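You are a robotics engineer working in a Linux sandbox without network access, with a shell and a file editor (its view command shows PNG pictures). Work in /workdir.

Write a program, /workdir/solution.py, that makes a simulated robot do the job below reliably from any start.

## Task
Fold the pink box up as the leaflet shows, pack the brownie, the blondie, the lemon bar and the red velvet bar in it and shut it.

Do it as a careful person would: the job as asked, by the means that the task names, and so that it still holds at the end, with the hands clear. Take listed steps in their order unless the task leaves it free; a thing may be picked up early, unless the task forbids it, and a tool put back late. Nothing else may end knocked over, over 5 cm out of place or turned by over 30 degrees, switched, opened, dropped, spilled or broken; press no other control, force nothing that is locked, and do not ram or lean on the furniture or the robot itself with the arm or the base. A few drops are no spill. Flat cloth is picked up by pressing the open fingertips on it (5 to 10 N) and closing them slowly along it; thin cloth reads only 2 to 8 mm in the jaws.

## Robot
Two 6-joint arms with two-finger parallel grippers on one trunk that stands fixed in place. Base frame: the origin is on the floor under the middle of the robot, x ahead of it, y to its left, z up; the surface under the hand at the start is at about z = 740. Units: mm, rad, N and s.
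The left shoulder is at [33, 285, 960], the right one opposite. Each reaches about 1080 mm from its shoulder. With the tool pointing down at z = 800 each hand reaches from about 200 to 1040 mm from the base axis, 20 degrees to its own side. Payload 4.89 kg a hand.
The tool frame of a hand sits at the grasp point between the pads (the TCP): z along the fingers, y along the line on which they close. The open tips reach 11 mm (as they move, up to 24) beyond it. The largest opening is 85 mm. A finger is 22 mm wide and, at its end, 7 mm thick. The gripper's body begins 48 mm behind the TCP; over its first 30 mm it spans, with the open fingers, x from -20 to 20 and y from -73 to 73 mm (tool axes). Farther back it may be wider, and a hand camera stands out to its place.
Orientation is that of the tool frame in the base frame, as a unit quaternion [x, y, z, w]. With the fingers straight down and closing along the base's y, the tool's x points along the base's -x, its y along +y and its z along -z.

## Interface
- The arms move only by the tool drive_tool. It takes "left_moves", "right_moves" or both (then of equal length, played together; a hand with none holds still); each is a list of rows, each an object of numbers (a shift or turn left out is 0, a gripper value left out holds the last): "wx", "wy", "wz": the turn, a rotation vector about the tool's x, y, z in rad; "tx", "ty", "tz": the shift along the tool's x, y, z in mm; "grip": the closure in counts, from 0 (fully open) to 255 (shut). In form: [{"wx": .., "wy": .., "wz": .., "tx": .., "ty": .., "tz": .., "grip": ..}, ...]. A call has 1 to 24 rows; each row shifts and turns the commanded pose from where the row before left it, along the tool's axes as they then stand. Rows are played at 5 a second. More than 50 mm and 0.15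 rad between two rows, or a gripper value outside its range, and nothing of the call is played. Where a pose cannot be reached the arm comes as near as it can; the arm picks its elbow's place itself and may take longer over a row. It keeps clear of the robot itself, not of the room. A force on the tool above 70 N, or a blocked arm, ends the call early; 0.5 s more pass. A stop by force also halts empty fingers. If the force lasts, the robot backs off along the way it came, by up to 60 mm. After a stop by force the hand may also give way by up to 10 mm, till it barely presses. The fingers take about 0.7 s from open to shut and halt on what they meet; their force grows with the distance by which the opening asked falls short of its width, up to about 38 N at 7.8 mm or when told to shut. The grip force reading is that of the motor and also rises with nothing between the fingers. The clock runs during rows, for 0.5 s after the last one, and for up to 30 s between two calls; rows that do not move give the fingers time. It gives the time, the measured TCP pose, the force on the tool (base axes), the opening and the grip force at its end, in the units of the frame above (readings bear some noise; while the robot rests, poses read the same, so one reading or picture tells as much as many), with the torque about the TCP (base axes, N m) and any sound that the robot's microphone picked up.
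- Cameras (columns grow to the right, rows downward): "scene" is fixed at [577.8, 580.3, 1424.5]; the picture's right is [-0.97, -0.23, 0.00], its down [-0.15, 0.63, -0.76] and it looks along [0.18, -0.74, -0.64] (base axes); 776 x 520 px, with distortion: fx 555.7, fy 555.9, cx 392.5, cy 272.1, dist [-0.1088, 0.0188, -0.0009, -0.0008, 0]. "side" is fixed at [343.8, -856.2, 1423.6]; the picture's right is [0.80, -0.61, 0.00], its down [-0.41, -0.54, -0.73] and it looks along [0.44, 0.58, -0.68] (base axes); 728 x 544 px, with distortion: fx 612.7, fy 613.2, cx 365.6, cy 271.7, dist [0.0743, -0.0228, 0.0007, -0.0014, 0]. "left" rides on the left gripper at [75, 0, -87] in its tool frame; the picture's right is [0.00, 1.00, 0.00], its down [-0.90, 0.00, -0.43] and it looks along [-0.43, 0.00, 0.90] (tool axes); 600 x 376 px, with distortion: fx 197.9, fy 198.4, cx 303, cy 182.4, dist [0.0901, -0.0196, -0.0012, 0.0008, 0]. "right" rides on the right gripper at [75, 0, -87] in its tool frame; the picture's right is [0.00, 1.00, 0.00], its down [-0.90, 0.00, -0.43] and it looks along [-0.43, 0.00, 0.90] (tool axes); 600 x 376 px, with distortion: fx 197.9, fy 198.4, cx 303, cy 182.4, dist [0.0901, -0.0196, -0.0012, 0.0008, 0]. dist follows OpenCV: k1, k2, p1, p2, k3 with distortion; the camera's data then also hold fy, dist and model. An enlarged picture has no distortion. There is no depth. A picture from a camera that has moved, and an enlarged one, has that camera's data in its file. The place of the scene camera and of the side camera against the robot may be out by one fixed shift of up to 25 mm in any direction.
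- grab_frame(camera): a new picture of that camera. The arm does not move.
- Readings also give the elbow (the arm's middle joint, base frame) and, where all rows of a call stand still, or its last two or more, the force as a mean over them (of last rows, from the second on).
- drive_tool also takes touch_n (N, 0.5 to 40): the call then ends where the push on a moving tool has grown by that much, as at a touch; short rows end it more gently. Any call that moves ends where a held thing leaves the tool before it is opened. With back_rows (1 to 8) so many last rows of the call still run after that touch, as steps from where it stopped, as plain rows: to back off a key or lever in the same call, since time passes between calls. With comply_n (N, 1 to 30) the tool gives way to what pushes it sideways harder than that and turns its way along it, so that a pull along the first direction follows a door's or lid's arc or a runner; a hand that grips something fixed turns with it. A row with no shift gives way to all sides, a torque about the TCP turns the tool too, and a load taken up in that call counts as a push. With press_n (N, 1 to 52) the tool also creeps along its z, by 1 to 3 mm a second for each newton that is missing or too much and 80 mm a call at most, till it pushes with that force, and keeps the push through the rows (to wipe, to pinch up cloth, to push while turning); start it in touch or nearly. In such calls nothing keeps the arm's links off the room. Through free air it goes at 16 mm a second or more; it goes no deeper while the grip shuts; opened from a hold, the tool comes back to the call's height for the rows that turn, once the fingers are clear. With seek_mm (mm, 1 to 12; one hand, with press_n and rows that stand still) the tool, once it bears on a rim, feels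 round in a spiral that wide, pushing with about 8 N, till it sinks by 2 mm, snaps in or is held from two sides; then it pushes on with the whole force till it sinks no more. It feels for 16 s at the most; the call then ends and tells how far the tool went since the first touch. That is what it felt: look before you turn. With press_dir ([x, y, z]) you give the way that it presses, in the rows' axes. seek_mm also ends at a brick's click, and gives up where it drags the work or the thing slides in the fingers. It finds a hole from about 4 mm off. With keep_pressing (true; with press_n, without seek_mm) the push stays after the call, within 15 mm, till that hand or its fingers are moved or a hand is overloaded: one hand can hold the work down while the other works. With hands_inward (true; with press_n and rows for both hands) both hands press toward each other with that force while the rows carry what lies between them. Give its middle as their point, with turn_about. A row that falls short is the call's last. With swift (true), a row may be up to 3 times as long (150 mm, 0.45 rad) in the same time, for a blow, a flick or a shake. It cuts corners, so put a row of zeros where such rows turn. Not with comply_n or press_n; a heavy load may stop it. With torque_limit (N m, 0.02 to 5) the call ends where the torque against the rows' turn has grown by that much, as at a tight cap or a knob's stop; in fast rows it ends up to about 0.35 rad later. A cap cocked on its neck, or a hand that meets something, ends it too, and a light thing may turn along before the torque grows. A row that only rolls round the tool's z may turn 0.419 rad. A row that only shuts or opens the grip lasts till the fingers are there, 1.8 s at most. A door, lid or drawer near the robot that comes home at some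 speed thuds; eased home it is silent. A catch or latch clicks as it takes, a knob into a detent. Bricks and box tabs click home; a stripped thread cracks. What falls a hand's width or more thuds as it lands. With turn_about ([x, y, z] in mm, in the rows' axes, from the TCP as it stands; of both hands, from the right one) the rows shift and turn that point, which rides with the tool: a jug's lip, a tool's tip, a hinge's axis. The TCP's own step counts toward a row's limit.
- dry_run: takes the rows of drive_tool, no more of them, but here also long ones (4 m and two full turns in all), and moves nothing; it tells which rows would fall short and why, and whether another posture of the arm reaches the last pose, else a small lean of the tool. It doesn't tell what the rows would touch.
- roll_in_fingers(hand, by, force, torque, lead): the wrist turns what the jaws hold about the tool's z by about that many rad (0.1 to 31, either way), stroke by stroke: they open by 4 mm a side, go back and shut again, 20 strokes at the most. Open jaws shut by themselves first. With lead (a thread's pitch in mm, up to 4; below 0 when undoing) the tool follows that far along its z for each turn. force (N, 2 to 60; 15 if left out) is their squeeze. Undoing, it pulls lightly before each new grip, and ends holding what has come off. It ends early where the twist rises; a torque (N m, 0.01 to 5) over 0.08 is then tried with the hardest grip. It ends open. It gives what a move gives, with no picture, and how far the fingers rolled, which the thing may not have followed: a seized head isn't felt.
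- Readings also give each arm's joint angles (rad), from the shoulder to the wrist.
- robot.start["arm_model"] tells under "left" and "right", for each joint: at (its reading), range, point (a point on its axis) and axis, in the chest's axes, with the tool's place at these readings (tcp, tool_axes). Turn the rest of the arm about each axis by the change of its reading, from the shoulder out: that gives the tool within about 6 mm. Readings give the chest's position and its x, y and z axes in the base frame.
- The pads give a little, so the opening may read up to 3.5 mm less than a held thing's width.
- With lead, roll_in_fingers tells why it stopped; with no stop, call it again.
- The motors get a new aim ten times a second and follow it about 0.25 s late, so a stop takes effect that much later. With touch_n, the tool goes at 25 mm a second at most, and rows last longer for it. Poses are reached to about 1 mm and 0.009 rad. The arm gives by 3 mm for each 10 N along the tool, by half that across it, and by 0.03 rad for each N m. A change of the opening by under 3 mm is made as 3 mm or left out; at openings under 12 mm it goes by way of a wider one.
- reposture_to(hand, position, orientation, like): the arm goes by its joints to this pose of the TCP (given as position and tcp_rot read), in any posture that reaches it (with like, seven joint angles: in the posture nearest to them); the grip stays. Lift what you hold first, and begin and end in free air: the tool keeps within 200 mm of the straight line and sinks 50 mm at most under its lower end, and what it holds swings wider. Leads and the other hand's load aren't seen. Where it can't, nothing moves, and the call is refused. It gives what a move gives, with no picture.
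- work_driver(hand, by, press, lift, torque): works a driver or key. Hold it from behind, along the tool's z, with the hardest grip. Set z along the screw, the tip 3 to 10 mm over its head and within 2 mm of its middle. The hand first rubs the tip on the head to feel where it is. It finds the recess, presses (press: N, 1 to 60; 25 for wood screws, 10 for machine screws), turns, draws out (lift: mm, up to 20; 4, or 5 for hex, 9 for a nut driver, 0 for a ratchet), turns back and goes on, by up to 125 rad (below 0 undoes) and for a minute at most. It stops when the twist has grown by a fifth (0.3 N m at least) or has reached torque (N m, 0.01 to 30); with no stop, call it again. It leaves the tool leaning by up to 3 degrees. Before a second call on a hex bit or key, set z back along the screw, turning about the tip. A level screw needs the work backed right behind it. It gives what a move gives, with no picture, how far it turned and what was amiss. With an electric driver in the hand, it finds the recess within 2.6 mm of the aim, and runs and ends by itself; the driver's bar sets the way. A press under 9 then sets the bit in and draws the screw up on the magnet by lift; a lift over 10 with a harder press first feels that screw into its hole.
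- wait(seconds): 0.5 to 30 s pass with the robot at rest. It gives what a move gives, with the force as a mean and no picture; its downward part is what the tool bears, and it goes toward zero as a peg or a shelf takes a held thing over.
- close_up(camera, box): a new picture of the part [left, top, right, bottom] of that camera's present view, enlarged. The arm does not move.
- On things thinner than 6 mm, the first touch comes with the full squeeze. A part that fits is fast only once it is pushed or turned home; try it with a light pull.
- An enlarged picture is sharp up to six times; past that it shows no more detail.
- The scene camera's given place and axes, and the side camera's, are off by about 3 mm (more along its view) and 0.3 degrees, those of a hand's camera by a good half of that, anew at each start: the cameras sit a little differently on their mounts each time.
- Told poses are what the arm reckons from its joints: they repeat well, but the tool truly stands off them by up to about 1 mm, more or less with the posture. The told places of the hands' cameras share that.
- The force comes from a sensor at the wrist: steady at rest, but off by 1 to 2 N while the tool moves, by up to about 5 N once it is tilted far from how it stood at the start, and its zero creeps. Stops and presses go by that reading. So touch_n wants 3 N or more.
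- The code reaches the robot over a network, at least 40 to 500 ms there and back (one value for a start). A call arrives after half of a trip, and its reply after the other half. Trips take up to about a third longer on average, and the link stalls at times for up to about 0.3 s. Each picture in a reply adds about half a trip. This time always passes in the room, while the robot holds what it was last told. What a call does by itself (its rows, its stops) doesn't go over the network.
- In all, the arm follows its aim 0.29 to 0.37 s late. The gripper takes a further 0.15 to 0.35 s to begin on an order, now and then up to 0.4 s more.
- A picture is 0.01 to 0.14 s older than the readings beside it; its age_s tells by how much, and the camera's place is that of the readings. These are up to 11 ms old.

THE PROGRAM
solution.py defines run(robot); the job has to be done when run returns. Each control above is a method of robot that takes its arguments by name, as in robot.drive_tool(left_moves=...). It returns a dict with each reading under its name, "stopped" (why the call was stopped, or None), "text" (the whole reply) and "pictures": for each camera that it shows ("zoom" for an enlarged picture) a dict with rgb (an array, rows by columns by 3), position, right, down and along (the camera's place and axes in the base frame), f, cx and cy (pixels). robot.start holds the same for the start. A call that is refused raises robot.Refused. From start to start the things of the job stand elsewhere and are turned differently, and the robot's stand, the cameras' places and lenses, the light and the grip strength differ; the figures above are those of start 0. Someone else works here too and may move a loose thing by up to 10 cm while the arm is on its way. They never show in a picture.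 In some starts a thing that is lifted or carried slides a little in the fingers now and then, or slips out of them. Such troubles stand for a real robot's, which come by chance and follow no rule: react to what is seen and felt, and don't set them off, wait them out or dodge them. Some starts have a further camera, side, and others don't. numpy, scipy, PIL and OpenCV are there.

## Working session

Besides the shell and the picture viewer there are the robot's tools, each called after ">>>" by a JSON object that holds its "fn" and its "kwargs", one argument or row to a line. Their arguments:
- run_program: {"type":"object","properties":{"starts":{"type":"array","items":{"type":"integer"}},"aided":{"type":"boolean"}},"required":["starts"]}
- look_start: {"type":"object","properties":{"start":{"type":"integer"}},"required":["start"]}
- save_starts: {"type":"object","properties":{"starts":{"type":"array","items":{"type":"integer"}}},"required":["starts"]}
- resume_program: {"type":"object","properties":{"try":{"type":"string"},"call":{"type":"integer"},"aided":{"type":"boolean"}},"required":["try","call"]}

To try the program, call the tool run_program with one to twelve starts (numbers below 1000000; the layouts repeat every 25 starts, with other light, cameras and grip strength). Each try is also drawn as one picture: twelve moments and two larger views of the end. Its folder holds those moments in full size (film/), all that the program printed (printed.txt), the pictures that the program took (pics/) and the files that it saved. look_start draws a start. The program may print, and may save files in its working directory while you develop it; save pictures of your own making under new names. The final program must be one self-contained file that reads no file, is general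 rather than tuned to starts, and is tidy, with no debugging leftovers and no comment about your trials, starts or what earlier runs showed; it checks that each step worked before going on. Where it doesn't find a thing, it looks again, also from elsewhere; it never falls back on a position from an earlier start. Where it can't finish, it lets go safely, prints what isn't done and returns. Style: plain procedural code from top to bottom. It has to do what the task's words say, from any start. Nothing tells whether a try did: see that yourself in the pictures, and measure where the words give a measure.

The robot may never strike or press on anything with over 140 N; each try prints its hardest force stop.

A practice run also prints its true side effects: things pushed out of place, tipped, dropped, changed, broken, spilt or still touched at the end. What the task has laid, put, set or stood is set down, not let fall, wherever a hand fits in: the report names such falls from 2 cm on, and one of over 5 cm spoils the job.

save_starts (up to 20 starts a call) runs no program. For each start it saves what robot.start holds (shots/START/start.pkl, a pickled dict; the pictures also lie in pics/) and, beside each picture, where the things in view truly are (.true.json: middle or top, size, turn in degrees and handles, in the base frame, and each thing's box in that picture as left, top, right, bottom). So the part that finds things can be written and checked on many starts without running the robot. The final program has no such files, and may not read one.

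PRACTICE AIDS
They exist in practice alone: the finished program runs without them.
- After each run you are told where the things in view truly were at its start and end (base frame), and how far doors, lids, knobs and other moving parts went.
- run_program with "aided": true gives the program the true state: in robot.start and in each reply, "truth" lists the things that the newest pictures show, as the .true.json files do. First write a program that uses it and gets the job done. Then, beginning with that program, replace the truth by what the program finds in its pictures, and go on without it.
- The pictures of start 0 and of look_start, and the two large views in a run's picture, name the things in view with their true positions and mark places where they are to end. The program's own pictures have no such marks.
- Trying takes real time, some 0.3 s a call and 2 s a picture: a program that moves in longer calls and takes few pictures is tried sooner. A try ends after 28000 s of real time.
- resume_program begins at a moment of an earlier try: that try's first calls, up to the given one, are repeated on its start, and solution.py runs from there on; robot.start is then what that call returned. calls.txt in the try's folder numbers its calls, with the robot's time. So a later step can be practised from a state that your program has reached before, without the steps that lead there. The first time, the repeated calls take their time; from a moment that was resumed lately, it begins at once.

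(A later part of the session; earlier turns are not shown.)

>>> {"fn": "run_program", "kwargs": {
  "starts": [15,16,17,18,19,20,21,22,23,24]
}}

```text
start 15: the program ran to its end; ended at 619 s after 321 calls; force stops 0; side effects: none; picture: runs/054_start15/film.png
truly, at the start (base frame, mm): pink box middle [770.0, -160.0, 741.0], turned -171.0 degrees; brownie middle [885.0, 89.0, 753.0], turned 126.0 degrees; pink box inside top [770.0, -162.0, 743.0], turned -171.0 degrees; blondie middle [760.0, 121.0, 753.0], turned 103.0 degrees; lemon bar middle [732.0, 250.0, 753.0], turned -132.0 degrees; red velvet bar middle [824.0, 273.0, 753.0], turned 31.0 degrees; teal stop peg middle [750.0, 395.0, 761.0], turned 180.0 degrees; peg block middle [750.0, 395.0, 747.0], turned -90.0 degrees; letter t tile middle [715.0, 465.0, 752.0], turned -102.0 degrees; letter a tile middle [785.0, 465.0, 752.0], turned -70.0 degrees; pink box right side middle [664.0, -176.0, 741.0], turned to -0.0 degrees (shut 90.0, open 0.0); pink box right back ear middle [681.0, -287.0, 741.0], turned to 0.0 degrees (shut 90.0, open 0.0); letter y tile middle [855.0, 465.0, 752.0], turned -74.0 degrees; pink box right front ear middle [647.0, -65.0, 741.0], turned to -0.0 degrees (shut 90.0, open 0.0); pink box back wall middle [787.0, -271.0, 741.0], turned to -0.0 degrees (shut 90.0, open 0.0); letter n tile middle [835.0, 535.0, 752.0], turned -108.0 degrees
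truly, at the end (base frame, mm): pink box middle [682.0, -75.0, 741.0], turned -179.0 degrees; brownie middle [726.0, -59.0, 756.0], turned -179.0 degrees; pink box inside top [682.0, -77.0, 743.0], turned -179.0 degrees; blondie middle [700.0, -123.0, 756.0], turned 92.0 degrees; red velvet bar middle [663.0, -38.0, 756.0], turned 1.0 degrees; pink box wall top middle [680.0, 9.0, 793.0], turned to 90.1 degrees (shut 90.0, open 0.0); pink box left front ear middle [733.0, 10.0, 767.0], turned to 89.6 degrees (shut 90.0, open 0.0); pink box front wall middle [680.0, 12.0, 767.0], turned to 89.4 degrees (shut 90.0, open 0.0); pink box lid flap middle [681.0, 0.0, 769.0], turned to 86.5 degrees (shut 90.0, open 0.0); pink box inner wall middle [680.0, 5.0, 767.0], turned to 89.1 degrees (shut 90.0, open 0.0); pink box right front ear middle [628.0, 8.0, 767.0], turned to 89.6 degrees (shut 90.0, open 0.0); pink box lid middle [682.0, -82.0, 791.0], turned to 93.3 degrees (shut 90.0, open 0.0); pink box left lid wing middle [757.0, -77.0, 771.0], turned to 95.4 degrees (shut 90.0, open 0.0); pink box left side middle [764.0, -73.0, 767.0], turned to 89.5 degrees (shut 90.0, open 0.0); pink box left back ear middle [737.0, -157.0, 767.0], turned to 89.4 degrees (shut 90.0, open 0.0); pink box right lid wing middle [607.0, -80.0, 771.0], turned to 95.5 degrees (shut 90.0, open 0.0)
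truly, parts that move: pink box right side turns from 90 (shut) to 0 (open) degrees: -0 at the start, -1.4 to 160.4 on the way, 89.7 at the end; pink box right back ear turns from 90 (shut) to 0 (open) degrees: 0 at the start, -76.3 to 168.7 on the way, 93.5 at the end; pink box right front ear turns from 90 (shut) to 0 (open) degrees: -0 at the start, -76.4 to 161.2 on the way, 89.6 at the end; pink box back wall turns from 90 (shut) to 0 (open) degrees: -0 at the start, -1 to 90.6 on the way, 87.6 at the end; pink box inner wall turns from 90 (shut) to 0 (open) degrees: -0 at the start, -0.3 to 107.9 on the way, 89.1 at the end; pink box right lid wing turns from 90 (shut) to 0 (open) degrees: 0 at the start, 0 to 172 on the way, 95.5 at the end; pink box lid turns from 90 (shut) to 0 (open) degrees: 0 at the start, -1.3 to 93.3 on the way, 93.3 at the end; pink box wall top turns from 90 (shut) to 0 (open) degrees: -0 at the start, -0 to 98.8 on the way, 90.1 at the end
The box is folded, packed and shut.

start 16: the program ran to its end; ended at 699 s after 353 calls; force stops 0; side effects: none; picture: runs/054_start16/film.png
truly, at the start (base frame, mm): pink box middle [791.0, -180.0, 741.0], turned 157.0 degrees; brownie middle [879.0, 248.0, 753.0], turned 21.0 degrees; pink box inside top [790.0, -182.0, 743.0], turned 157.0 degrees; blondie middle [895.0, 144.0, 753.0], turned -175.0 degrees; lemon bar middle [692.0, 27.0, 753.0], turned 143.0 degrees; red velvet bar middle [800.0, 136.0, 753.0], turned -145.0 degrees; pink box right back ear middle [649.0, -242.0, 741.0], turned to 0.0 degrees (shut 90.0, open 0.0); pink box right lid wing middle [616.0, -349.0, 741.0], turned to 0.0 degrees (shut 90.0, open 0.0); teal stop peg middle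 [750.0, 445.0, 761.0], turned 180.0 degrees; pink box back wall middle [748.0, -284.0, 741.0], turned to -0.0 degrees (shut 90.0, open 0.0); pink box lid middle [707.0, -383.0, 741.0], turned to 0.0 degrees (shut 90.0, open 0.0); peg block middle [750.0, 445.0, 747.0], turned -90.0 degrees; pink box right side middle [692.0, -139.0, 741.0], turned to 0.0 degrees (shut 90.0, open 0.0); letter t tile middle [715.0, 515.0, 752.0], turned -102.0 degrees; pink box lid flap middle [667.0, -477.0, 741.0], turned to 0.0 degrees (shut 90.0, open 0.0); letter a tile middle [785.0, 515.0, 752.0], turned -70.0 degrees
truly, at the end (base frame, mm): pink box middle [679.0, -93.0, 741.0], turned 180.0 degrees; brownie middle [723.0, -77.0, 756.0], turned 89.0 degrees; pink box inside top [679.0, -94.0, 743.0], turned 180.0 degrees; blondie middle [696.0, -140.0, 756.0], turned 180.0 degrees; lemon bar middle [636.0, -113.0, 756.0], turned -180.0 degrees; red velvet bar middle [661.0, -54.0, 756.0], turned 180.0 degrees; pink box wall top middle [679.0, -9.0, 793.0], turned to 87.2 degrees (shut 90.0, open 0.0); pink box left front ear middle [731.0, -9.0, 767.0], turned to 89.6 degrees (shut 90.0, open 0.0); pink box front wall middle [679.0, -6.0, 767.0], turned to 89.4 degrees (shut 90.0, open 0.0); pink box inner wall middle [679.0, -13.0, 768.0], turned to 92.0 degrees (shut 90.0, open 0.0); pink box lid flap middle [679.0, -17.0, 769.0], turned to 86.6 degrees (shut 90.0, open 0.0); pink box right front ear middle [626.0, -9.0, 767.0], turned to 89.6 degrees (shut 90.0, open 0.0); pink box lid middle [679.0, -99.0, 791.0], turned to 93.2 degrees (shut 90.0, open 0.0); pink box left lid wing middle [754.0, -97.0, 771.0], turned to 95.7 degrees (shut 90.0, open 0.0); pink box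 left side middle [760.0, -93.0, 767.0], turned to 89.4 degrees (shut 90.0, open 0.0); pink box left back ear middle [732.0, -175.0, 767.0], turned to 90.9 degrees (shut 90.0, open 0.0)
truly, parts that move: pink box right back ear turns from 90 (shut) to 0 (open) degrees: 0 at the start, -77.5 to 163.1 on the way, 92.3 at the end; pink box right lid wing turns from 90 (shut) to 0 (open) degrees: 0 at the start, 0 to 172 on the way, 95.8 at the end; pink box back wall turns from 90 (shut) to 0 (open) degrees: -0 at the start, -1.1 to 90.6 on the way, 87.8 at the end; pink box lid turns from 90 (shut) to 0 (open) degrees: 0 at the start, -1.3 to 93.2 on the way, 93.2 at the end; pink box right side turns from 90 (shut) to 0 (open) degrees: 0 at the start, -1.4 to 160.8 on the way, 90 at the end; pink box lid flap turns from 90 (shut) to 0 (open) degrees: 0 at the start, 0 to 114.2 on the way, 86.6 at the end; pink box left back ear turns from 90 (shut) to 0 (open) degrees: 0 at the start, -75.6 to 167.7 on the way, 90.9 at the end; pink box right front ear turns from 90 (shut) to 0 (open) degrees: -0 at the start, -77.6 to 162.1 on the way, 89.6 at the end
The box is folded, packed and shut.

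start 17: the program ran to its end; ended at 798 s after 381 calls; force stops 0; side effects: none; picture: runs/054_start17/film.png
truly, at the start (base frame, mm): pink box middle [798.0, -263.0, 741.0], turned 172.0 degrees; brownie middle [729.0, -8.0, 753.0], turned 156.0 degrees; pink box inside top [798.0, -264.0, 743.0], turned 172.0 degrees; blondie middle [724.0, 148.0, 753.0], turned 58.0 degrees; lemon bar middle [832.0, -15.0, 753.0], turned 124.0 degrees; red velvet bar middle [988.0, 33.0, 753.0], turned 73.0 degrees; pink box right back ear middle [676.0, -358.0, 741.0], turned to 0.0 degrees (shut 90.0, open 0.0); pink box right lid wing middle [670.0, -469.0, 741.0], turned to 0.0 degrees (shut 90.0, open 0.0); pink box right side middle [692.0, -247.0, 741.0], turned to 0.0 degrees (shut 90.0, open 0.0); pink box back wall middle [782.0, -374.0, 741.0], turned to -0.0 degrees (shut 90.0, open 0.0); pink box lid middle [766.0, -479.0, 741.0], turned to 0.0 degrees (shut 90.0, open 0.0); pink box right front ear middle [709.0, -136.0, 741.0], turned to -0.0 degrees (shut 90.0, open 0.0); pink box lid flap middle [752.0, -581.0, 741.0], turned to 0.0 degrees (shut 90.0, open 0.0); pink box left back ear middle [888.0, -389.0, 741.0], turned to 0.0 degrees (shut 90.0, open 0.0); teal stop peg middle [800.0, 345.0, 761.0], turned 180.0 degrees; pink box left lid wing middle [862.0, -497.0, 741.0], turned to 0.0 degrees (shut 90.0, open 0.0)
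truly, at the end (base frame, mm): pink box middle [732.0, -72.0, 741.0], turned -179.0 degrees; brownie middle [777.0, -56.0, 756.0], turned -179.0 degrees; pink box inside top [732.0, -73.0, 743.0], turned -179.0 degrees; blondie middle [751.0, -120.0, 756.0], turned 2.0 degrees; lemon bar middle [692.0, -94.0, 756.0], turned -179.0 degrees; red velvet bar middle [714.0, -33.0, 756.0], turned 1.0 degrees; pink box wall top middle [730.0, 12.0, 793.0], turned to 88.2 degrees (shut 90.0, open 0.0); pink box left front ear middle [783.0, 13.0, 767.0], turned to 89.6 degrees (shut 90.0, open 0.0); pink box front wall middle [730.0, 15.0, 767.0], turned to 89.4 degrees (shut 90.0, open 0.0); pink box inner wall middle [730.0, 8.0, 768.0], turned to 91.0 degrees (shut 90.0, open 0.0); pink box lid flap middle [730.0, 4.0, 768.0], turned to 86.3 degrees (shut 90.0, open 0.0); pink box right front ear middle [678.0, 11.0, 767.0], turned to 89.6 degrees (shut 90.0, open 0.0); pink box lid middle [732.0, -79.0, 791.0], turned to 93.4 degrees (shut 90.0, open 0.0); pink box left lid wing middle [807.0, -74.0, 771.0], turned to 96.0 degrees (shut 90.0, open 0.0); pink box left side middle [814.0, -70.0, 767.0], turned to 89.5 degrees (shut 90.0, open 0.0); pink box left back ear middle [787.0, -153.0, 767.0], turned to 91.0 degrees (shut 90.0, open 0.0)
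truly, parts that move: pink box right back ear turns from 90 (shut) to 0 (open) degrees: 0 at the start, -77.7 to 165.9 on the way, 93.1 at the end; pink box right lid wing turns from 90 (shut) to 0 (open) degrees: 0 at the start, 0 to 172 on the way, 96.3 at the end; pink box right side turns from 90 (shut) to 0 (open) degrees: 0 at the start, -2 to 160.8 on the way, 89.7 at the end; pink box back wall turns from 90 (shut) to 0 (open) degrees: -0 at the start, -0.9 to 90.6 on the way, 87.7 at the end; pink box lid turns from 90 (shut) to 0 (open) degrees: 0 at the start, -1.3 to 93.4 on the way, 93.4 at the end; pink box right front ear turns from 90 (shut) to 0 (open) degrees: -0 at the start, -77.7 to 161 on the way, 89.6 at the end; pink box lid flap turns from 90 (shut) to 0 (open) degrees: 0 at the start, 0 to 114.4 on the way, 86.3 at the end; pink box left back ear turns from 90 (shut) to 0 (open) degrees: 0 at the start, -74.1 to 165.6 on the way, 91 at the end
The box is folded, packed and shut.

start 18: the program ran to its end; ended at 713 s after 356 calls; force stops 0; side effects: none; picture: runs/054_start18/film.png
truly, at the start (base frame, mm): pink box middle [835.0, -158.0, 741.0], turned 168.0 degrees; brownie middle [787.0, 100.0, 753.0], turned 117.0 degrees; pink box inside top [835.0, -160.0, 743.0], turned 168.0 degrees; blondie middle [801.0, 195.0, 753.0], turned -169.0 degrees; lemon bar middle [700.0, 257.0, 753.0], turned 22.0 degrees; red velvet bar middle [904.0, 273.0, 753.0], turned 15.0 degrees; pink box right lid wing middle [695.0, -356.0, 741.0], turned to 0.0 degrees (shut 90.0, open 0.0); pink box right back ear middle [708.0, -246.0, 741.0], turned to 0.0 degrees (shut 90.0, open 0.0); pink box lid middle [790.0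, -373.0, 741.0], turned to 0.0 degrees (shut 90.0, open 0.0); pink box back wall middle [812.0, -268.0, 741.0], turned to -0.0 degrees (shut 90.0, open 0.0); pink box right side middle [730.0, -136.0, 741.0], turned to 0.0 degrees (shut 90.0, open 0.0); pink box lid flap middle [769.0, -473.0, 741.0], turned to 0.0 degrees (shut 90.0, open 0.0); teal stop peg middle [800.0, 445.0, 761.0], turned 180.0 degrees; peg block middle [800.0, 445.0, 747.0], turned -90.0 degrees; pink box left lid wing middle [884.0, -396.0, 741.0], turned to 0.0 degrees (shut 90.0, open 0.0); pink box left back ear middle [917.0, -290.0, 741.0], turned to 0.0 degrees (shut 90.0, open 0.0)
truly, at the end (base frame, mm): pink box middle [728.0, -87.0, 741.0], turned -180.0 degrees; brownie middle [774.0, -68.0, 756.0], turned -180.0 degrees; pink box inside top [728.0, -89.0, 743.0], turned -180.0 degrees; blondie middle [746.0, -131.0, 756.0], turned -179.0 degrees; lemon bar middle [687.0, -104.0, 756.0], turned 90.0 degrees; red velvet bar middle [712.0, -45.0, 756.0], turned 0.0 degrees; pink box wall top middle [728.0, -4.0, 793.0], turned to 87.9 degrees (shut 90.0, open 0.0); pink box left front ear middle [780.0, -4.0, 767.0], turned to 89.6 degrees (shut 90.0, open 0.0); pink box front wall middle [728.0, -1.0, 767.0], turned to 89.4 degrees (shut 90.0, open 0.0); pink box inner wall middle [728.0, -8.0, 768.0], turned to 91.3 degrees (shut 90.0, open 0.0); pink box lid flap middle [728.0, -12.0, 768.0], turned to 86.3 degrees (shut 90.0, open 0.0); pink box right front ear middle [676.0, -4.0, 767.0], turned to 89.6 degrees (shut 90.0, open 0.0); pink box lid middle [728.0, -94.0, 791.0], turned to 93.5 degrees (shut 90.0, open 0.0); pink box left lid wing middle [803.0, -91.0, 771.0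], turned to 95.8 degrees (shut 90.0, open 0.0); pink box left side middle [810.0, -87.0, 767.0], turned to 89.5 degrees (shut 90.0, open 0.0); pink box left back ear middle [782.0, -170.0, 767.0], turned to 90.9 degrees (shut 90.0, open 0.0)
truly, parts that move: pink box right lid wing turns from 90 (shut) to 0 (open) degrees: 0 at the start, 0 to 172 on the way, 96.1 at the end; pink box right back ear turns from 90 (shut) to 0 (open) degrees: 0 at the start, -77.1 to 166.5 on the way, 92.8 at the end; pink box lid turns from 90 (shut) to 0 (open) degrees: 0 at the start, -1.4 to 93.5 on the way, 93.5 at the end; pink box back wall turns from 90 (shut) to 0 (open) degrees: -0 at the start, -0.7 to 90.6 on the way, 87.8 at the end; pink box right side turns from 90 (shut) to 0 (open) degrees: 0 at the start, -1.3 to 160.7 on the way, 90 at the end; pink box lid flap turns from 90 (shut) to 0 (open) degrees: 0 at the start, 0 to 115.6 on the way, 86.3 at the end; pink box left lid wing turns from 90 (shut) to 0 (open) degrees: 0 at the start, 0 to 172 on the way, 95.8 at the end; pink box left back ear turns from 90 (shut) to 0 (open) degrees: 0 at the start, -74.7 to 165.7 on the way, 90.9 at the end
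The box is folded, packed and shut.

start 19: the program ran to its end; ended at 682 s after 341 calls; force stops 0; side effects: none; picture: runs/054_start19/film.png
truly, at the start (base frame, mm): pink box middle [781.0, -151.0, 741.0], turned 165.0 degrees; brownie middle [672.0, 250.0, 753.0], turned 66.0 degrees; pink box inside top [781.0, -153.0, 743.0], turned 165.0 degrees; blondie middle [769.0, 165.0, 753.0], turned -172.0 degrees; lemon bar middle [901.0, 94.0, 753.0], turned -130.0 degrees; red velvet bar middle [796.0, 275.0, 753.0], turned 131.0 degrees; pink box right side middle [678.0, -123.0, 741.0], turned to -0.0 degrees (shut 90.0, open 0.0); pink box right back ear middle [648.0, -231.0, 741.0], turned to 0.0 degrees (shut 90.0, open 0.0); pink box right front ear middle [707.0, -14.0, 741.0], turned to -0.0 degrees (shut 90.0, open 0.0); pink box back wall middle [752.0, -259.0, 741.0], turned to -0.0 degrees (shut 90.0, open 0.0); pink box front wall middle [810.0, -43.0, 741.0], turned to -0.0 degrees (shut 90.0, open 0.0); pink box right lid wing middle [629.0, -341.0, 741.0], turned to 0.0 degrees (shut 90.0, open 0.0); pink box wall top middle [818.0, -15.0, 741.0], turned to -0.0 degrees (shut 90.0, open 0.0); pink box inner wall middle [825.0, 13.0, 741.0], turned to -0.0 degrees (shut 90.0, open 0.0); pink box lid middle [724.0, -363.0, 741.0], turned to 0.0 degrees (shut 90.0, open 0.0); pink box left side middle [884.0, -179.0, 741.0], turned to 0.0 degrees (shut 90.0, open 0.0)
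truly, at the end (base frame, mm): pink box middle [682.0, -75.0, 741.0], turned -180.0 degrees; brownie middle [726.0, -58.0, 756.0], turned 90.0 degrees; pink box inside top [682.0, -77.0, 743.0], turned -180.0 degrees; blondie middle [699.0, -122.0, 756.0], turned -180.0 degrees; lemon bar middle [640.0, -94.0, 756.0], turned -90.0 degrees; red velvet bar middle [664.0, -35.0, 756.0], turned 90.0 degrees; pink box wall top middle [681.0, 9.0, 793.0], turned to 88.2 degrees (shut 90.0, open 0.0); pink box left front ear middle [734.0, 9.0, 767.0], turned to 89.6 degrees (shut 90.0, open 0.0); pink box front wall middle [681.0, 12.0, 767.0], turned to 89.4 degrees (shut 90.0, open 0.0); pink box inner wall middle [681.0, 5.0, 768.0], turned to 91.0 degrees (shut 90.0, open 0.0); pink box lid flap middle [681.0, 0.0, 767.0], turned to 86.0 degrees (shut 90.0, open 0.0); pink box right front ear middle [629.0, 8.0, 767.0], turned to 89.6 degrees (shut 90.0, open 0.0); pink box lid middle [682.0, -82.0, 790.0], turned to 93.8 degrees (shut 90.0, open 0.0); pink box left lid wing middle [757.0, -79.0, 771.0], turned to 95.6 degrees (shut 90.0, open 0.0); pink box left side middle [763.0, -75.0, 767.0], turned to 89.5 degrees (shut 90.0, open 0.0); pink box left back ear middle [735.0, -158.0, 767.0], turned to 89.7 degrees (shut 90.0, open 0.0)
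truly, parts that move: pink box right side turns from 90 (shut) to 0 (open) degrees: -0 at the start, -1.2 to 160.7 on the way, 89.8 at the end; pink box right back ear turns from 90 (shut) to 0 (open) degrees: 0 at the start, -77.1 to 164.4 on the way, 90.2 at the end; pink box right front ear turns from 90 (shut) to 0 (open) degrees: -0 at the start, -77.1 to 162.3 on the way, 89.6 at the end; pink box back wall turns from 90 (shut) to 0 (open) degrees: -0 at the start, -0.8 to 90.6 on the way, 87.6 at the end; pink box front wall turns from 90 (shut) to 0 (open) degrees: -0 at the start, -0 to 92.2 on the way, 89.4 at the end; pink box right lid wing turns from 90 (shut) to 0 (open) degrees: 0 at the start, 0 to 172 on the way, 95.8 at the end; pink box wall top turns from 90 (shut) to 0 (open) degrees: -0 at the start, -0 to 98.8 on the way, 88.2 at the end; pink box inner wall turns from 90 (shut) to 0 (open) degrees: -0 at the start, -0 to 105.4 on the way, 91 at the end
The box is folded, packed and shut.

start 20: the program ran to its end; ended at 706 s after 346 calls; force stops 0; side effects: none; picture: runs/054_start20/film.png
truly, at the start (base frame, mm): pink box middle [753.0, -131.0, 741.0], turned -157.0 degrees; brownie middle [881.0, 51.0, 753.0], turned 105.0 degrees; pink box inside top [753.0, -132.0, 743.0], turned -157.0 degrees; blondie middle [805.0, 332.0, 753.0], turned -153.0 degrees; lemon bar middle [745.0, 162.0, 753.0], turned -36.0 degrees; red velvet bar middle [868.0, 197.0, 753.0], turned -58.0 degrees; pink box right side middle [654.0, -173.0, 741.0], turned to 0.0 degrees (shut 90.0, open 0.0); pink box right front ear middle [610.0, -69.0, 741.0], turned to -0.0 degrees (shut 90.0, open 0.0); pink box right back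 ear middle [698.0, -275.0, 741.0], turned to 0.0 degrees (shut 90.0, open 0.0); pink box front wall middle [709.0, -27.0, 741.0], turned to -0.0 degrees (shut 90.0, open 0.0); pink box wall top middle [698.0, -1.0, 741.0], turned to -0.0 degrees (shut 90.0, open 0.0); pink box inner wall middle [686.0, 25.0, 741.0], turned to -0.0 degrees (shut 90.0, open 0.0); pink box back wall middle [796.0, -234.0, 741.0], turned to -0.0 degrees (shut 90.0, open 0.0); teal stop peg middle [750.0, 445.0, 761.0], turned 180.0 degrees; pink box left side middle [851.0, -89.0, 741.0], turned to 0.0 degrees (shut 90.0, open 0.0); pink box left front ear middle [807.0, 15.0, 741.0], turned to -0.0 degrees (shut 90.0, open 0.0)
truly, at the end (base frame, mm): pink box middle [681.0, -70.0, 741.0], turned -180.0 degrees; brownie middle [727.0, -56.0, 756.0], turned -180.0 degrees; pink box inside top [681.0, -72.0, 743.0], turned -180.0 degrees; blondie middle [699.0, -118.0, 756.0], turned -180.0 degrees; lemon bar middle [639.0, -91.0, 756.0], turned 0.0 degrees; red velvet bar middle [665.0, -33.0, 756.0], turned -90.0 degrees; pink box wall top middle [681.0, 13.0, 793.0], turned to 87.4 degrees (shut 90.0, open 0.0); pink box left front ear middle [733.0, 13.0, 767.0], turned to 89.6 degrees (shut 90.0, open 0.0); pink box front wall middle [681.0, 17.0, 767.0], turned to 89.4 degrees (shut 90.0, open 0.0); pink box lid flap middle [681.0, 5.0, 769.0], turned to 86.7 degrees (shut 90.0, open 0.0); pink box inner wall middle [681.0, 9.0, 768.0], turned to 91.8 degrees (shut 90.0, open 0.0); pink box right front ear middle [628.0, 13.0, 767.0], turned to 89.6 degrees (shut 90.0, open 0.0); pink box lid middle [681.0, -77.0, 791.0], turned to 93.0 degrees (shut 90.0, open 0.0); pink box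 left lid wing middle [756.0, -74.0, 772.0], turned to 95.7 degrees (shut 90.0, open 0.0); pink box left side middle [763.0, -70.0, 767.0], turned to 89.4 degrees (shut 90.0, open 0.0); pink box left back ear middle [735.0, -153.0, 767.0], turned to 91.0 degrees (shut 90.0, open 0.0)
truly, parts that move: pink box right side turns from 90 (shut) to 0 (open) degrees: 0 at the start, -1.6 to 160.6 on the way, 89.9 at the end; pink box right front ear turns from 90 (shut) to 0 (open) degrees: -0 at the start, -77.1 to 160.6 on the way, 89.6 at the end; pink box right back ear turns from 90 (shut) to 0 (open) degrees: 0 at the start, -77 to 164.2 on the way, 92.7 at the end; pink box front wall turns from 90 (shut) to 0 (open) degrees: -0 at the start, -0.2 to 93.5 on the way, 89.4 at the end; pink box wall top turns from 90 (shut) to 0 (open) degrees: -0 at the start, -0 to 98.4 on the way, 87.4 at the end; pink box inner wall turns from 90 (shut) to 0 (open) degrees: -0 at the start, -0.8 to 106.1 on the way, 91.8 at the end; pink box back wall turns from 90 (shut) to 0 (open) degrees: -0 at the start, -1.1 to 90.6 on the way, 87.7 at the end; pink box left side turns from 90 (shut) to 0 (open) degrees: 0 at the start, 0 to 160 on the way, 89.4 at the end
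The box is folded, packed and shut.

start 21: the program ran to its end; ended at 773 s after 389 calls; force stops 0; side effects: none; picture: runs/054_start21/film.png
truly, at the start (base frame, mm): pink box middle [773.0, -261.0, 741.0], turned -170.0 degrees; brownie middle [822.0, 59.0, 753.0], turned -177.0 degrees; pink box inside top [773.0, -263.0, 743.0], turned -170.0 degrees; blondie middle [990.0, 148.0, 753.0], turned 159.0 degrees; lemon bar middle [744.0, 41.0, 753.0], turned 69.0 degrees; red velvet bar middle [966.0, 11.0, 753.0], turned 59.0 degrees; pink box right side middle [667.0, -279.0, 741.0], turned to -0.0 degrees (shut 90.0, open 0.0); pink box right front ear middle [648.0, -168.0, 741.0], turned to -0.0 degrees (shut 90.0, open 0.0); pink box right back ear middle [686.0, -389.0, 741.0], turned to 0.0 degrees (shut 90.0, open 0.0); pink box front wall middle [754.0, -151.0, 741.0], turned to -0.0 degrees (shut 90.0, open 0.0); pink box wall top middle [749.0, -122.0, 741.0], turned to -0.0 degrees (shut 90.0, open 0.0); teal stop peg middle [800.0, 345.0, 761.0], turned 180.0 degrees; pink box inner wall middle [744.0, -94.0, 741.0], turned to -0.0 degrees (shut 90.0, open 0.0); pink box back wall middle [791.0, -372.0, 741.0], turned to -0.0 degrees (shut 90.0, open 0.0); peg block middle [800.0, 345.0, 747.0], turned -90.0 degrees; letter t tile middle [765.0, 415.0, 752.0], turned -102.0 degrees
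truly, at the end (base frame, mm): pink box middle [732.0, -76.0, 741.0], turned -179.0 degrees; brownie middle [777.0, -58.0, 756.0], turned -90.0 degrees; pink box inside top [732.0, -77.0, 743.0], turned -179.0 degrees; blondie middle [750.0, -120.0, 756.0], turned 91.0 degrees; lemon bar middle [690.0, -94.0, 756.0], turned 91.0 degrees; red velvet bar middle [715.0, -36.0, 756.0], turned 1.0 degrees; pink box wall top middle [731.0, 8.0, 793.0], turned to 87.5 degrees (shut 90.0, open 0.0); pink box left front ear middle [784.0, 8.0, 767.0], turned to 89.6 degrees (shut 90.0, open 0.0); pink box lid flap middle [731.0, 0.0, 771.0], turned to 87.3 degrees (shut 90.0, open 0.0); pink box front wall middle [731.0, 11.0, 767.0], turned to 89.4 degrees (shut 90.0, open 0.0); pink box inner wall middle [731.0, 4.0, 768.0], turned to 91.7 degrees (shut 90.0, open 0.0); pink box right front ear middle [679.0, 7.0, 767.0], turned to 89.6 degrees (shut 90.0, open 0.0); pink box lid middle [732.0, -83.0, 792.0], turned to 92.4 degrees (shut 90.0, open 0.0); pink box left lid wing middle [807.0, -79.0, 773.0], turned to 95.9 degrees (shut 90.0, open 0.0); pink box left side middle [814.0, -75.0, 767.0], turned to 89.3 degrees (shut 90.0, open 0.0); pink box left back ear middle [786.0, -158.0, 767.0], turned to 91.0 degrees (shut 90.0, open 0.0)
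truly, parts that move: pink box right side turns from 90 (shut) to 0 (open) degrees: -0 at the start, -1.7 to 160.5 on the way, 89.8 at the end; pink box right front ear turns from 90 (shut) to 0 (open) degrees: -0 at the start, -76.6 to 161 on the way, 89.6 at the end; pink box right back ear turns from 90 (shut) to 0 (open) degrees: 0 at the start, -76.6 to 165 on the way, 92.1 at the end; pink box front wall turns from 90 (shut) to 0 (open) degrees: -0 at the start, -0.2 to 92.7 on the way, 89.4 at the end; pink box wall top turns from 90 (shut) to 0 (open) degrees: -0 at the start, -0.1 to 97.9 on the way, 87.5 at the end; pink box inner wall turns from 90 (shut) to 0 (open) degrees: -0 at the start, -0.2 to 108.4 on the way, 91.7 at the end; pink box back wall turns from 90 (shut) to 0 (open) degrees: -0 at the start, -1.1 to 90.6 on the way, 87.7 at the end; pink box left side turns from 90 (shut) to 0 (open) degrees: 0 at the start, 0 to 160 on the way, 89.3 at the end
The box is folded, packed and shut.

start 22: the program ran to its end; ended at 780 s after 344 calls; force stops 0; side effects: none; picture: runs/054_start22/film.png
truly, at the start (base frame, mm): pink box middle [808.0, -38.0, 741.0], turned -173.0 degrees; brownie middle [781.0, 319.0, 753.0], turned -146.0 degrees; pink box inside top [808.0, -40.0, 743.0], turned -173.0 degrees; blondie middle [647.0, 123.0, 753.0], turned -57.0 degrees; lemon bar middle [867.0, 289.0, 753.0], turned -130.0 degrees; red velvet bar middle [773.0, 233.0, 753.0], turned -76.0 degrees; teal stop peg middle [750.0, 445.0, 761.0], turned 180.0 degrees; peg block middle [750.0, 445.0, 747.0], turned -90.0 degrees; pink box right back ear middle [715.0, -162.0, 741.0], turned to 0.0 degrees (shut 90.0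, open 0.0); letter t tile middle [715.0, 515.0, 752.0], turned -102.0 degrees; pink box right side middle [702.0, -51.0, 741.0], turned to 0.0 degrees (shut 90.0, open 0.0); letter a tile middle [785.0, 515.0, 752.0], turned -70.0 degrees; letter y tile middle [855.0, 515.0, 752.0], turned -74.0 degrees; pink box right lid wing middle [738.0, -270.0, 741.0], turned to 0.0 degrees (shut 90.0, open 0.0); pink box right front ear middle [689.0, 61.0, 741.0], turned to -0.0 degrees (shut 90.0, open 0.0); pink box inner wall middle [788.0, 130.0, 741.0], turned to -0.0 degrees (shut 90.0, open 0.0)
truly, at the end (base frame, mm): pink box middle [682.0, -74.0, 741.0], turned -179.0 degrees; brownie middle [728.0, -57.0, 756.0], turned -91.0 degrees; pink box inside top [682.0, -76.0, 743.0], turned -179.0 degrees; blondie middle [700.0, -121.0, 756.0], turned -89.0 degrees; lemon bar middle [642.0, -95.0, 756.0], turned -89.0 degrees; red velvet bar middle [666.0, -35.0, 756.0], turned -89.0 degrees; pink box wall top middle [681.0, 10.0, 793.0], turned to 88.9 degrees (shut 90.0, open 0.0); pink box left front ear middle [733.0, 10.0, 767.0], turned to 89.6 degrees (shut 90.0, open 0.0); pink box front wall middle [681.0, 13.0, 767.0], turned to 89.4 degrees (shut 90.0, open 0.0); pink box inner wall middle [681.0, 6.0, 767.0], turned to 90.3 degrees (shut 90.0, open 0.0); pink box lid flap middle [681.0, 1.0, 768.0], turned to 86.1 degrees (shut 90.0, open 0.0); pink box right front ear middle [628.0, 9.0, 767.0], turned to 89.6 degrees (shut 90.0, open 0.0); pink box lid middle [682.0, -81.0, 791.0], turned to 93.6 degrees (shut 90.0, open 0.0); pink box left lid wing middle [757.0, -77.0, 771.0], turned to 96.4 degrees (shut 90.0, open 0.0); pink box left side middle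 [763.0, -73.0, 767.0], turned to 89.6 degrees (shut 90.0, open 0.0); pink box left back ear middle [736.0, -156.0, 767.0], turned to 90.0 degrees (shut 90.0, open 0.0)
truly, parts that move: pink box right back ear turns from 90 (shut) to 0 (open) degrees: 0 at the start, -77.3 to 165.7 on the way, 93.6 at the end; pink box right side turns from 90 (shut) to 0 (open) degrees: 0 at the start, -1.1 to 160.7 on the way, 89.7 at the end; pink box right lid wing turns from 90 (shut) to 0 (open) degrees: 0 at the start, -0.1 to 172 on the way, 96.4 at the end; pink box right front ear turns from 90 (shut) to 0 (open) degrees: -0 at the start, -77.4 to 160.4 on the way, 89.6 at the end; pink box inner wall turns from 90 (shut) to 0 (open) degrees: -0 at the start, -0 to 107.2 on the way, 90.3 at the end; pink box wall top turns from 90 (shut) to 0 (open) degrees: -0 at the start, -0 to 97.5 on the way, 88.9 at the end; pink box front wall turns from 90 (shut) to 0 (open) degrees: -0 at the start, -0.2 to 93.1 on the way, 89.4 at the end; pink box lid turns from 90 (shut) to 0 (open) degrees: 0 at the start, -1.3 to 93.6 on the way, 93.6 at the end
The box is folded, packed and shut.

start 23: the program ran to its end; ended at 824 s after 356 calls; force stops 0; side effects: none; picture: runs/054_start23/film.png
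truly, at the start (base frame, mm): pink box middle [780.0, -148.0, 741.0], turned 153.0 degrees; brownie middle [854.0, 344.0, 753.0], turned -26.0 degrees; pink box inside top [779.0, -150.0, 743.0], turned 153.0 degrees; blondie middle [834.0, 166.0, 753.0], turned 29.0 degrees; lemon bar middle [720.0, 97.0, 753.0], turned -180.0 degrees; red velvet bar middle [974.0, 118.0, 753.0], turned 165.0 degrees; pink box right back ear middle [634.0, -198.0, 741.0], turned to 0.0 degrees (shut 90.0, open 0.0); pink box right side middle [685.0, -99.0, 741.0], turned to -0.0 degrees (shut 90.0, open 0.0); teal stop peg middle [750.0, 445.0, 761.0], turned 180.0 degrees; pink box right lid wing middle [592.0, -301.0, 741.0], turned to 0.0 degrees (shut 90.0, open 0.0); peg block middle [750.0, 445.0, 747.0], turned -90.0 degrees; pink box back wall middle [728.0, -248.0, 741.0], turned to -0.0 degrees (shut 90.0, open 0.0); letter t tile middle [715.0, 515.0, 752.0], turned -102.0 degrees; pink box lid middle [679.0, -343.0, 741.0], turned to 0.0 degrees (shut 90.0, open 0.0); pink box right front ear middle [737.0, 1.0, 741.0], turned to -0.0 degrees (shut 90.0, open 0.0); letter a tile middle [785.0, 515.0, 752.0], turned -70.0 degrees
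truly, at the end (base frame, mm): pink box middle [681.0, -92.0, 741.0], turned -180.0 degrees; brownie middle [725.0, -76.0, 756.0], turned 0.0 degrees; pink box inside top [681.0, -94.0, 743.0], turned -180.0 degrees; blondie middle [697.0, -140.0, 756.0], turned 1.0 degrees; lemon bar middle [638.0, -113.0, 756.0], turned -89.0 degrees; red velvet bar middle [663.0, -53.0, 756.0], turned 91.0 degrees; pink box wall top middle [681.0, -9.0, 793.0], turned to 88.3 degrees (shut 90.0, open 0.0); pink box left front ear middle [733.0, -8.0, 767.0], turned to 89.6 degrees (shut 90.0, open 0.0); pink box front wall middle [681.0, -5.0, 767.0], turned to 89.4 degrees (shut 90.0, open 0.0); pink box inner wall middle [681.0, -12.0, 768.0], turned to 90.8 degrees (shut 90.0, open 0.0); pink box lid flap middle [681.0, -17.0, 767.0], turned to 85.9 degrees (shut 90.0, open 0.0); pink box right front ear middle [629.0, -9.0, 767.0], turned to 89.6 degrees (shut 90.0, open 0.0); pink box lid middle [681.0, -99.0, 790.0], turned to 93.9 degrees (shut 90.0, open 0.0); pink box left lid wing middle [756.0, -96.0, 770.0], turned to 96.7 degrees (shut 90.0, open 0.0); pink box left side middle [763.0, -92.0, 767.0], turned to 89.6 degrees (shut 90.0, open 0.0); pink box left back ear middle [735.0, -174.0, 767.0], turned to 91.5 degrees (shut 90.0, open 0.0)
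truly, parts that move: pink box right back ear turns from 90 (shut) to 0 (open) degrees: 0 at the start, -77.7 to 164.4 on the way, 92.8 at the end; pink box right side turns from 90 (shut) to 0 (open) degrees: -0 at the start, -1.8 to 160.8 on the way, 90.2 at the end; pink box right lid wing turns from 90 (shut) to 0 (open) degrees: 0 at the start, 0 to 172 on the way, 96.6 at the end; pink box back wall turns from 90 (shut) to 0 (open) degrees: -0 at the start, -1.2 to 90.6 on the way, 87.8 at the end; pink box lid turns from 90 (shut) to 0 (open) degrees: 0 at the start, -1.4 to 93.9 on the way, 93.9 at the end; pink box right front ear turns from 90 (shut) to 0 (open) degrees: -0 at the start, -77.7 to 161.5 on the way, 89.6 at the end; pink box left back ear turns from 90 (shut) to 0 (open) degrees: 0 at the start, -74.7 to 166.7 on the way, 91.5 at the end; pink box left lid wing turns from 90 (shut) to 0 (open) degrees: 0 at the start, 0 to 172 on the way, 96.7 at the end
The box is folded, packed and shut.

start 24: the program ran to its end; ended at 805 s after 342 calls; force stops 0; side effects: none; picture: runs/054_start24/film.png
truly, at the start (base frame, mm): pink box middle [806.0, -184.0, 741.0], turned -142.0 degrees; brownie middle [966.0, 7.0, 753.0], turned 143.0 degrees; pink box inside top [807.0, -185.0, 743.0], turned -142.0 degrees; blondie middle [701.0, 79.0, 753.0], turned -164.0 degrees; lemon bar middle [786.0, 96.0, 753.0], turned 131.0 degrees; red velvet bar middle [929.0, 283.0, 753.0], turned -92.0 degrees; teal stop peg middle [800.0, 395.0, 761.0], turned 180.0 degrees; peg block middle [800.0, 395.0, 747.0], turned -90.0 degrees; letter t tile middle [765.0, 465.0, 752.0], turned -102.0 degrees; letter a tile middle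 [835.0, 465.0, 752.0], turned -70.0 degrees; pink box right front ear middle [653.0, -160.0, 741.0], turned to -0.0 degrees (shut 90.0, open 0.0); pink box right side middle [721.0, -249.0, 741.0], turned to -0.0 degrees (shut 90.0, open 0.0); letter y tile middle [905.0, 465.0, 752.0], turned -74.0 degrees; pink box inner wall middle [702.0, -49.0, 741.0], turned to -0.0 degrees (shut 90.0, open 0.0); pink box wall top middle [720.0, -72.0, 741.0], turned to -0.0 degrees (shut 90.0, open 0.0); pink box front wall middle [737.0, -95.0, 741.0], turned to -0.0 degrees (shut 90.0, open 0.0)
truly, at the end (base frame, mm): pink box middle [729.0, -47.0, 741.0], turned -179.0 degrees; brownie middle [773.0, -27.0, 756.0], turned 180.0 degrees; pink box inside top [729.0, -49.0, 743.0], turned -179.0 degrees; blondie middle [747.0, -92.0, 756.0], turned -179.0 degrees; lemon bar middle [686.0, -66.0, 756.0], turned -179.0 degrees; red velvet bar middle [711.0, -6.0, 756.0], turned -179.0 degrees; pink box wall top middle [728.0, 36.0, 792.0], turned to 90.6 degrees (shut 90.0, open 0.0); pink box left front ear middle [780.0, 37.0, 767.0], turned to 89.6 degrees (shut 90.0, open 0.0); pink box lid flap middle [728.0, 28.0, 772.0], turned to 87.4 degrees (shut 90.0, open 0.0); pink box front wall middle [728.0, 39.0, 767.0], turned to 89.4 degrees (shut 90.0, open 0.0); pink box inner wall middle [728.0, 32.0, 767.0], turned to 88.6 degrees (shut 90.0, open 0.0); pink box lid middle [729.0, -55.0, 793.0], turned to 92.3 degrees (shut 90.0, open 0.0); pink box right front ear middle [676.0, 35.0, 767.0], turned to 89.6 degrees (shut 90.0, open 0.0); pink box left lid wing middle [804.0, -50.0, 773.0], turned to 96.4 degrees (shut 90.0, open 0.0); pink box left side middle [811.0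, -46.0, 767.0], turned to 89.4 degrees (shut 90.0, open 0.0); pink box right lid wing middle [655.0, -52.0, 773.0], turned to 96.5 degrees (shut 90.0, open 0.0)
truly, parts that move: pink box right front ear turns from 90 (shut) to 0 (open) degrees: -0 at the start, -77 to 161.6 on the way, 89.6 at the end; pink box right side turns from 90 (shut) to 0 (open) degrees: -0 at the start, -2.1 to 160.6 on the way, 90.2 at the end; pink box inner wall turns from 90 (shut) to 0 (open) degrees: -0 at the start, -0.4 to 104 on the way, 88.6 at the end; pink box wall top turns from 90 (shut) to 0 (open) degrees: -0 at the start, -0 to 98.4 on the way, 90.6 at the end; pink box front wall turns from 90 (shut) to 0 (open) degrees: -0 at the start, -0.2 to 92.7 on the way, 89.4 at the end; pink box right back ear turns from 90 (shut) to 0 (open) degrees: 0 at the start, -76.9 to 165.4 on the way, 90.6 at the end; pink box back wall turns from 90 (shut) to 0 (open) degrees: -0 at the start, -1.1 to 90.6 on the way, 89.6 at the end; pink box left front ear turns from 90 (shut) to 0 (open) degrees: -0 at the start, -73.9 to 160.1 on the way, 89.6 at the end
The box is folded, packed and shut.
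```

```bash
cd /workdir; python3 - <<'EOF'
import glob,cv2,numpy as np
ims=[]
for s in range(15,25):
    fs=sorted(glob.glob(f'/workdir/runs/054_start{s}/pics/*left.png'))
    for f in (fs[-2],fs[-1]):
        im=cv2.imread(f)[20:340,100:500].copy(); cv2.putText(im,f'{s} '+f.split('/')[-1],(5,18),0,.55,(255,0,0),2); ims.append(im)
cv2.imwrite('/workdir/pics/m.png',np.vstack([np.hstack(ims[i:i+4]) for i in range(0,20,4)]))
EOF
```

```text
(no output)
```

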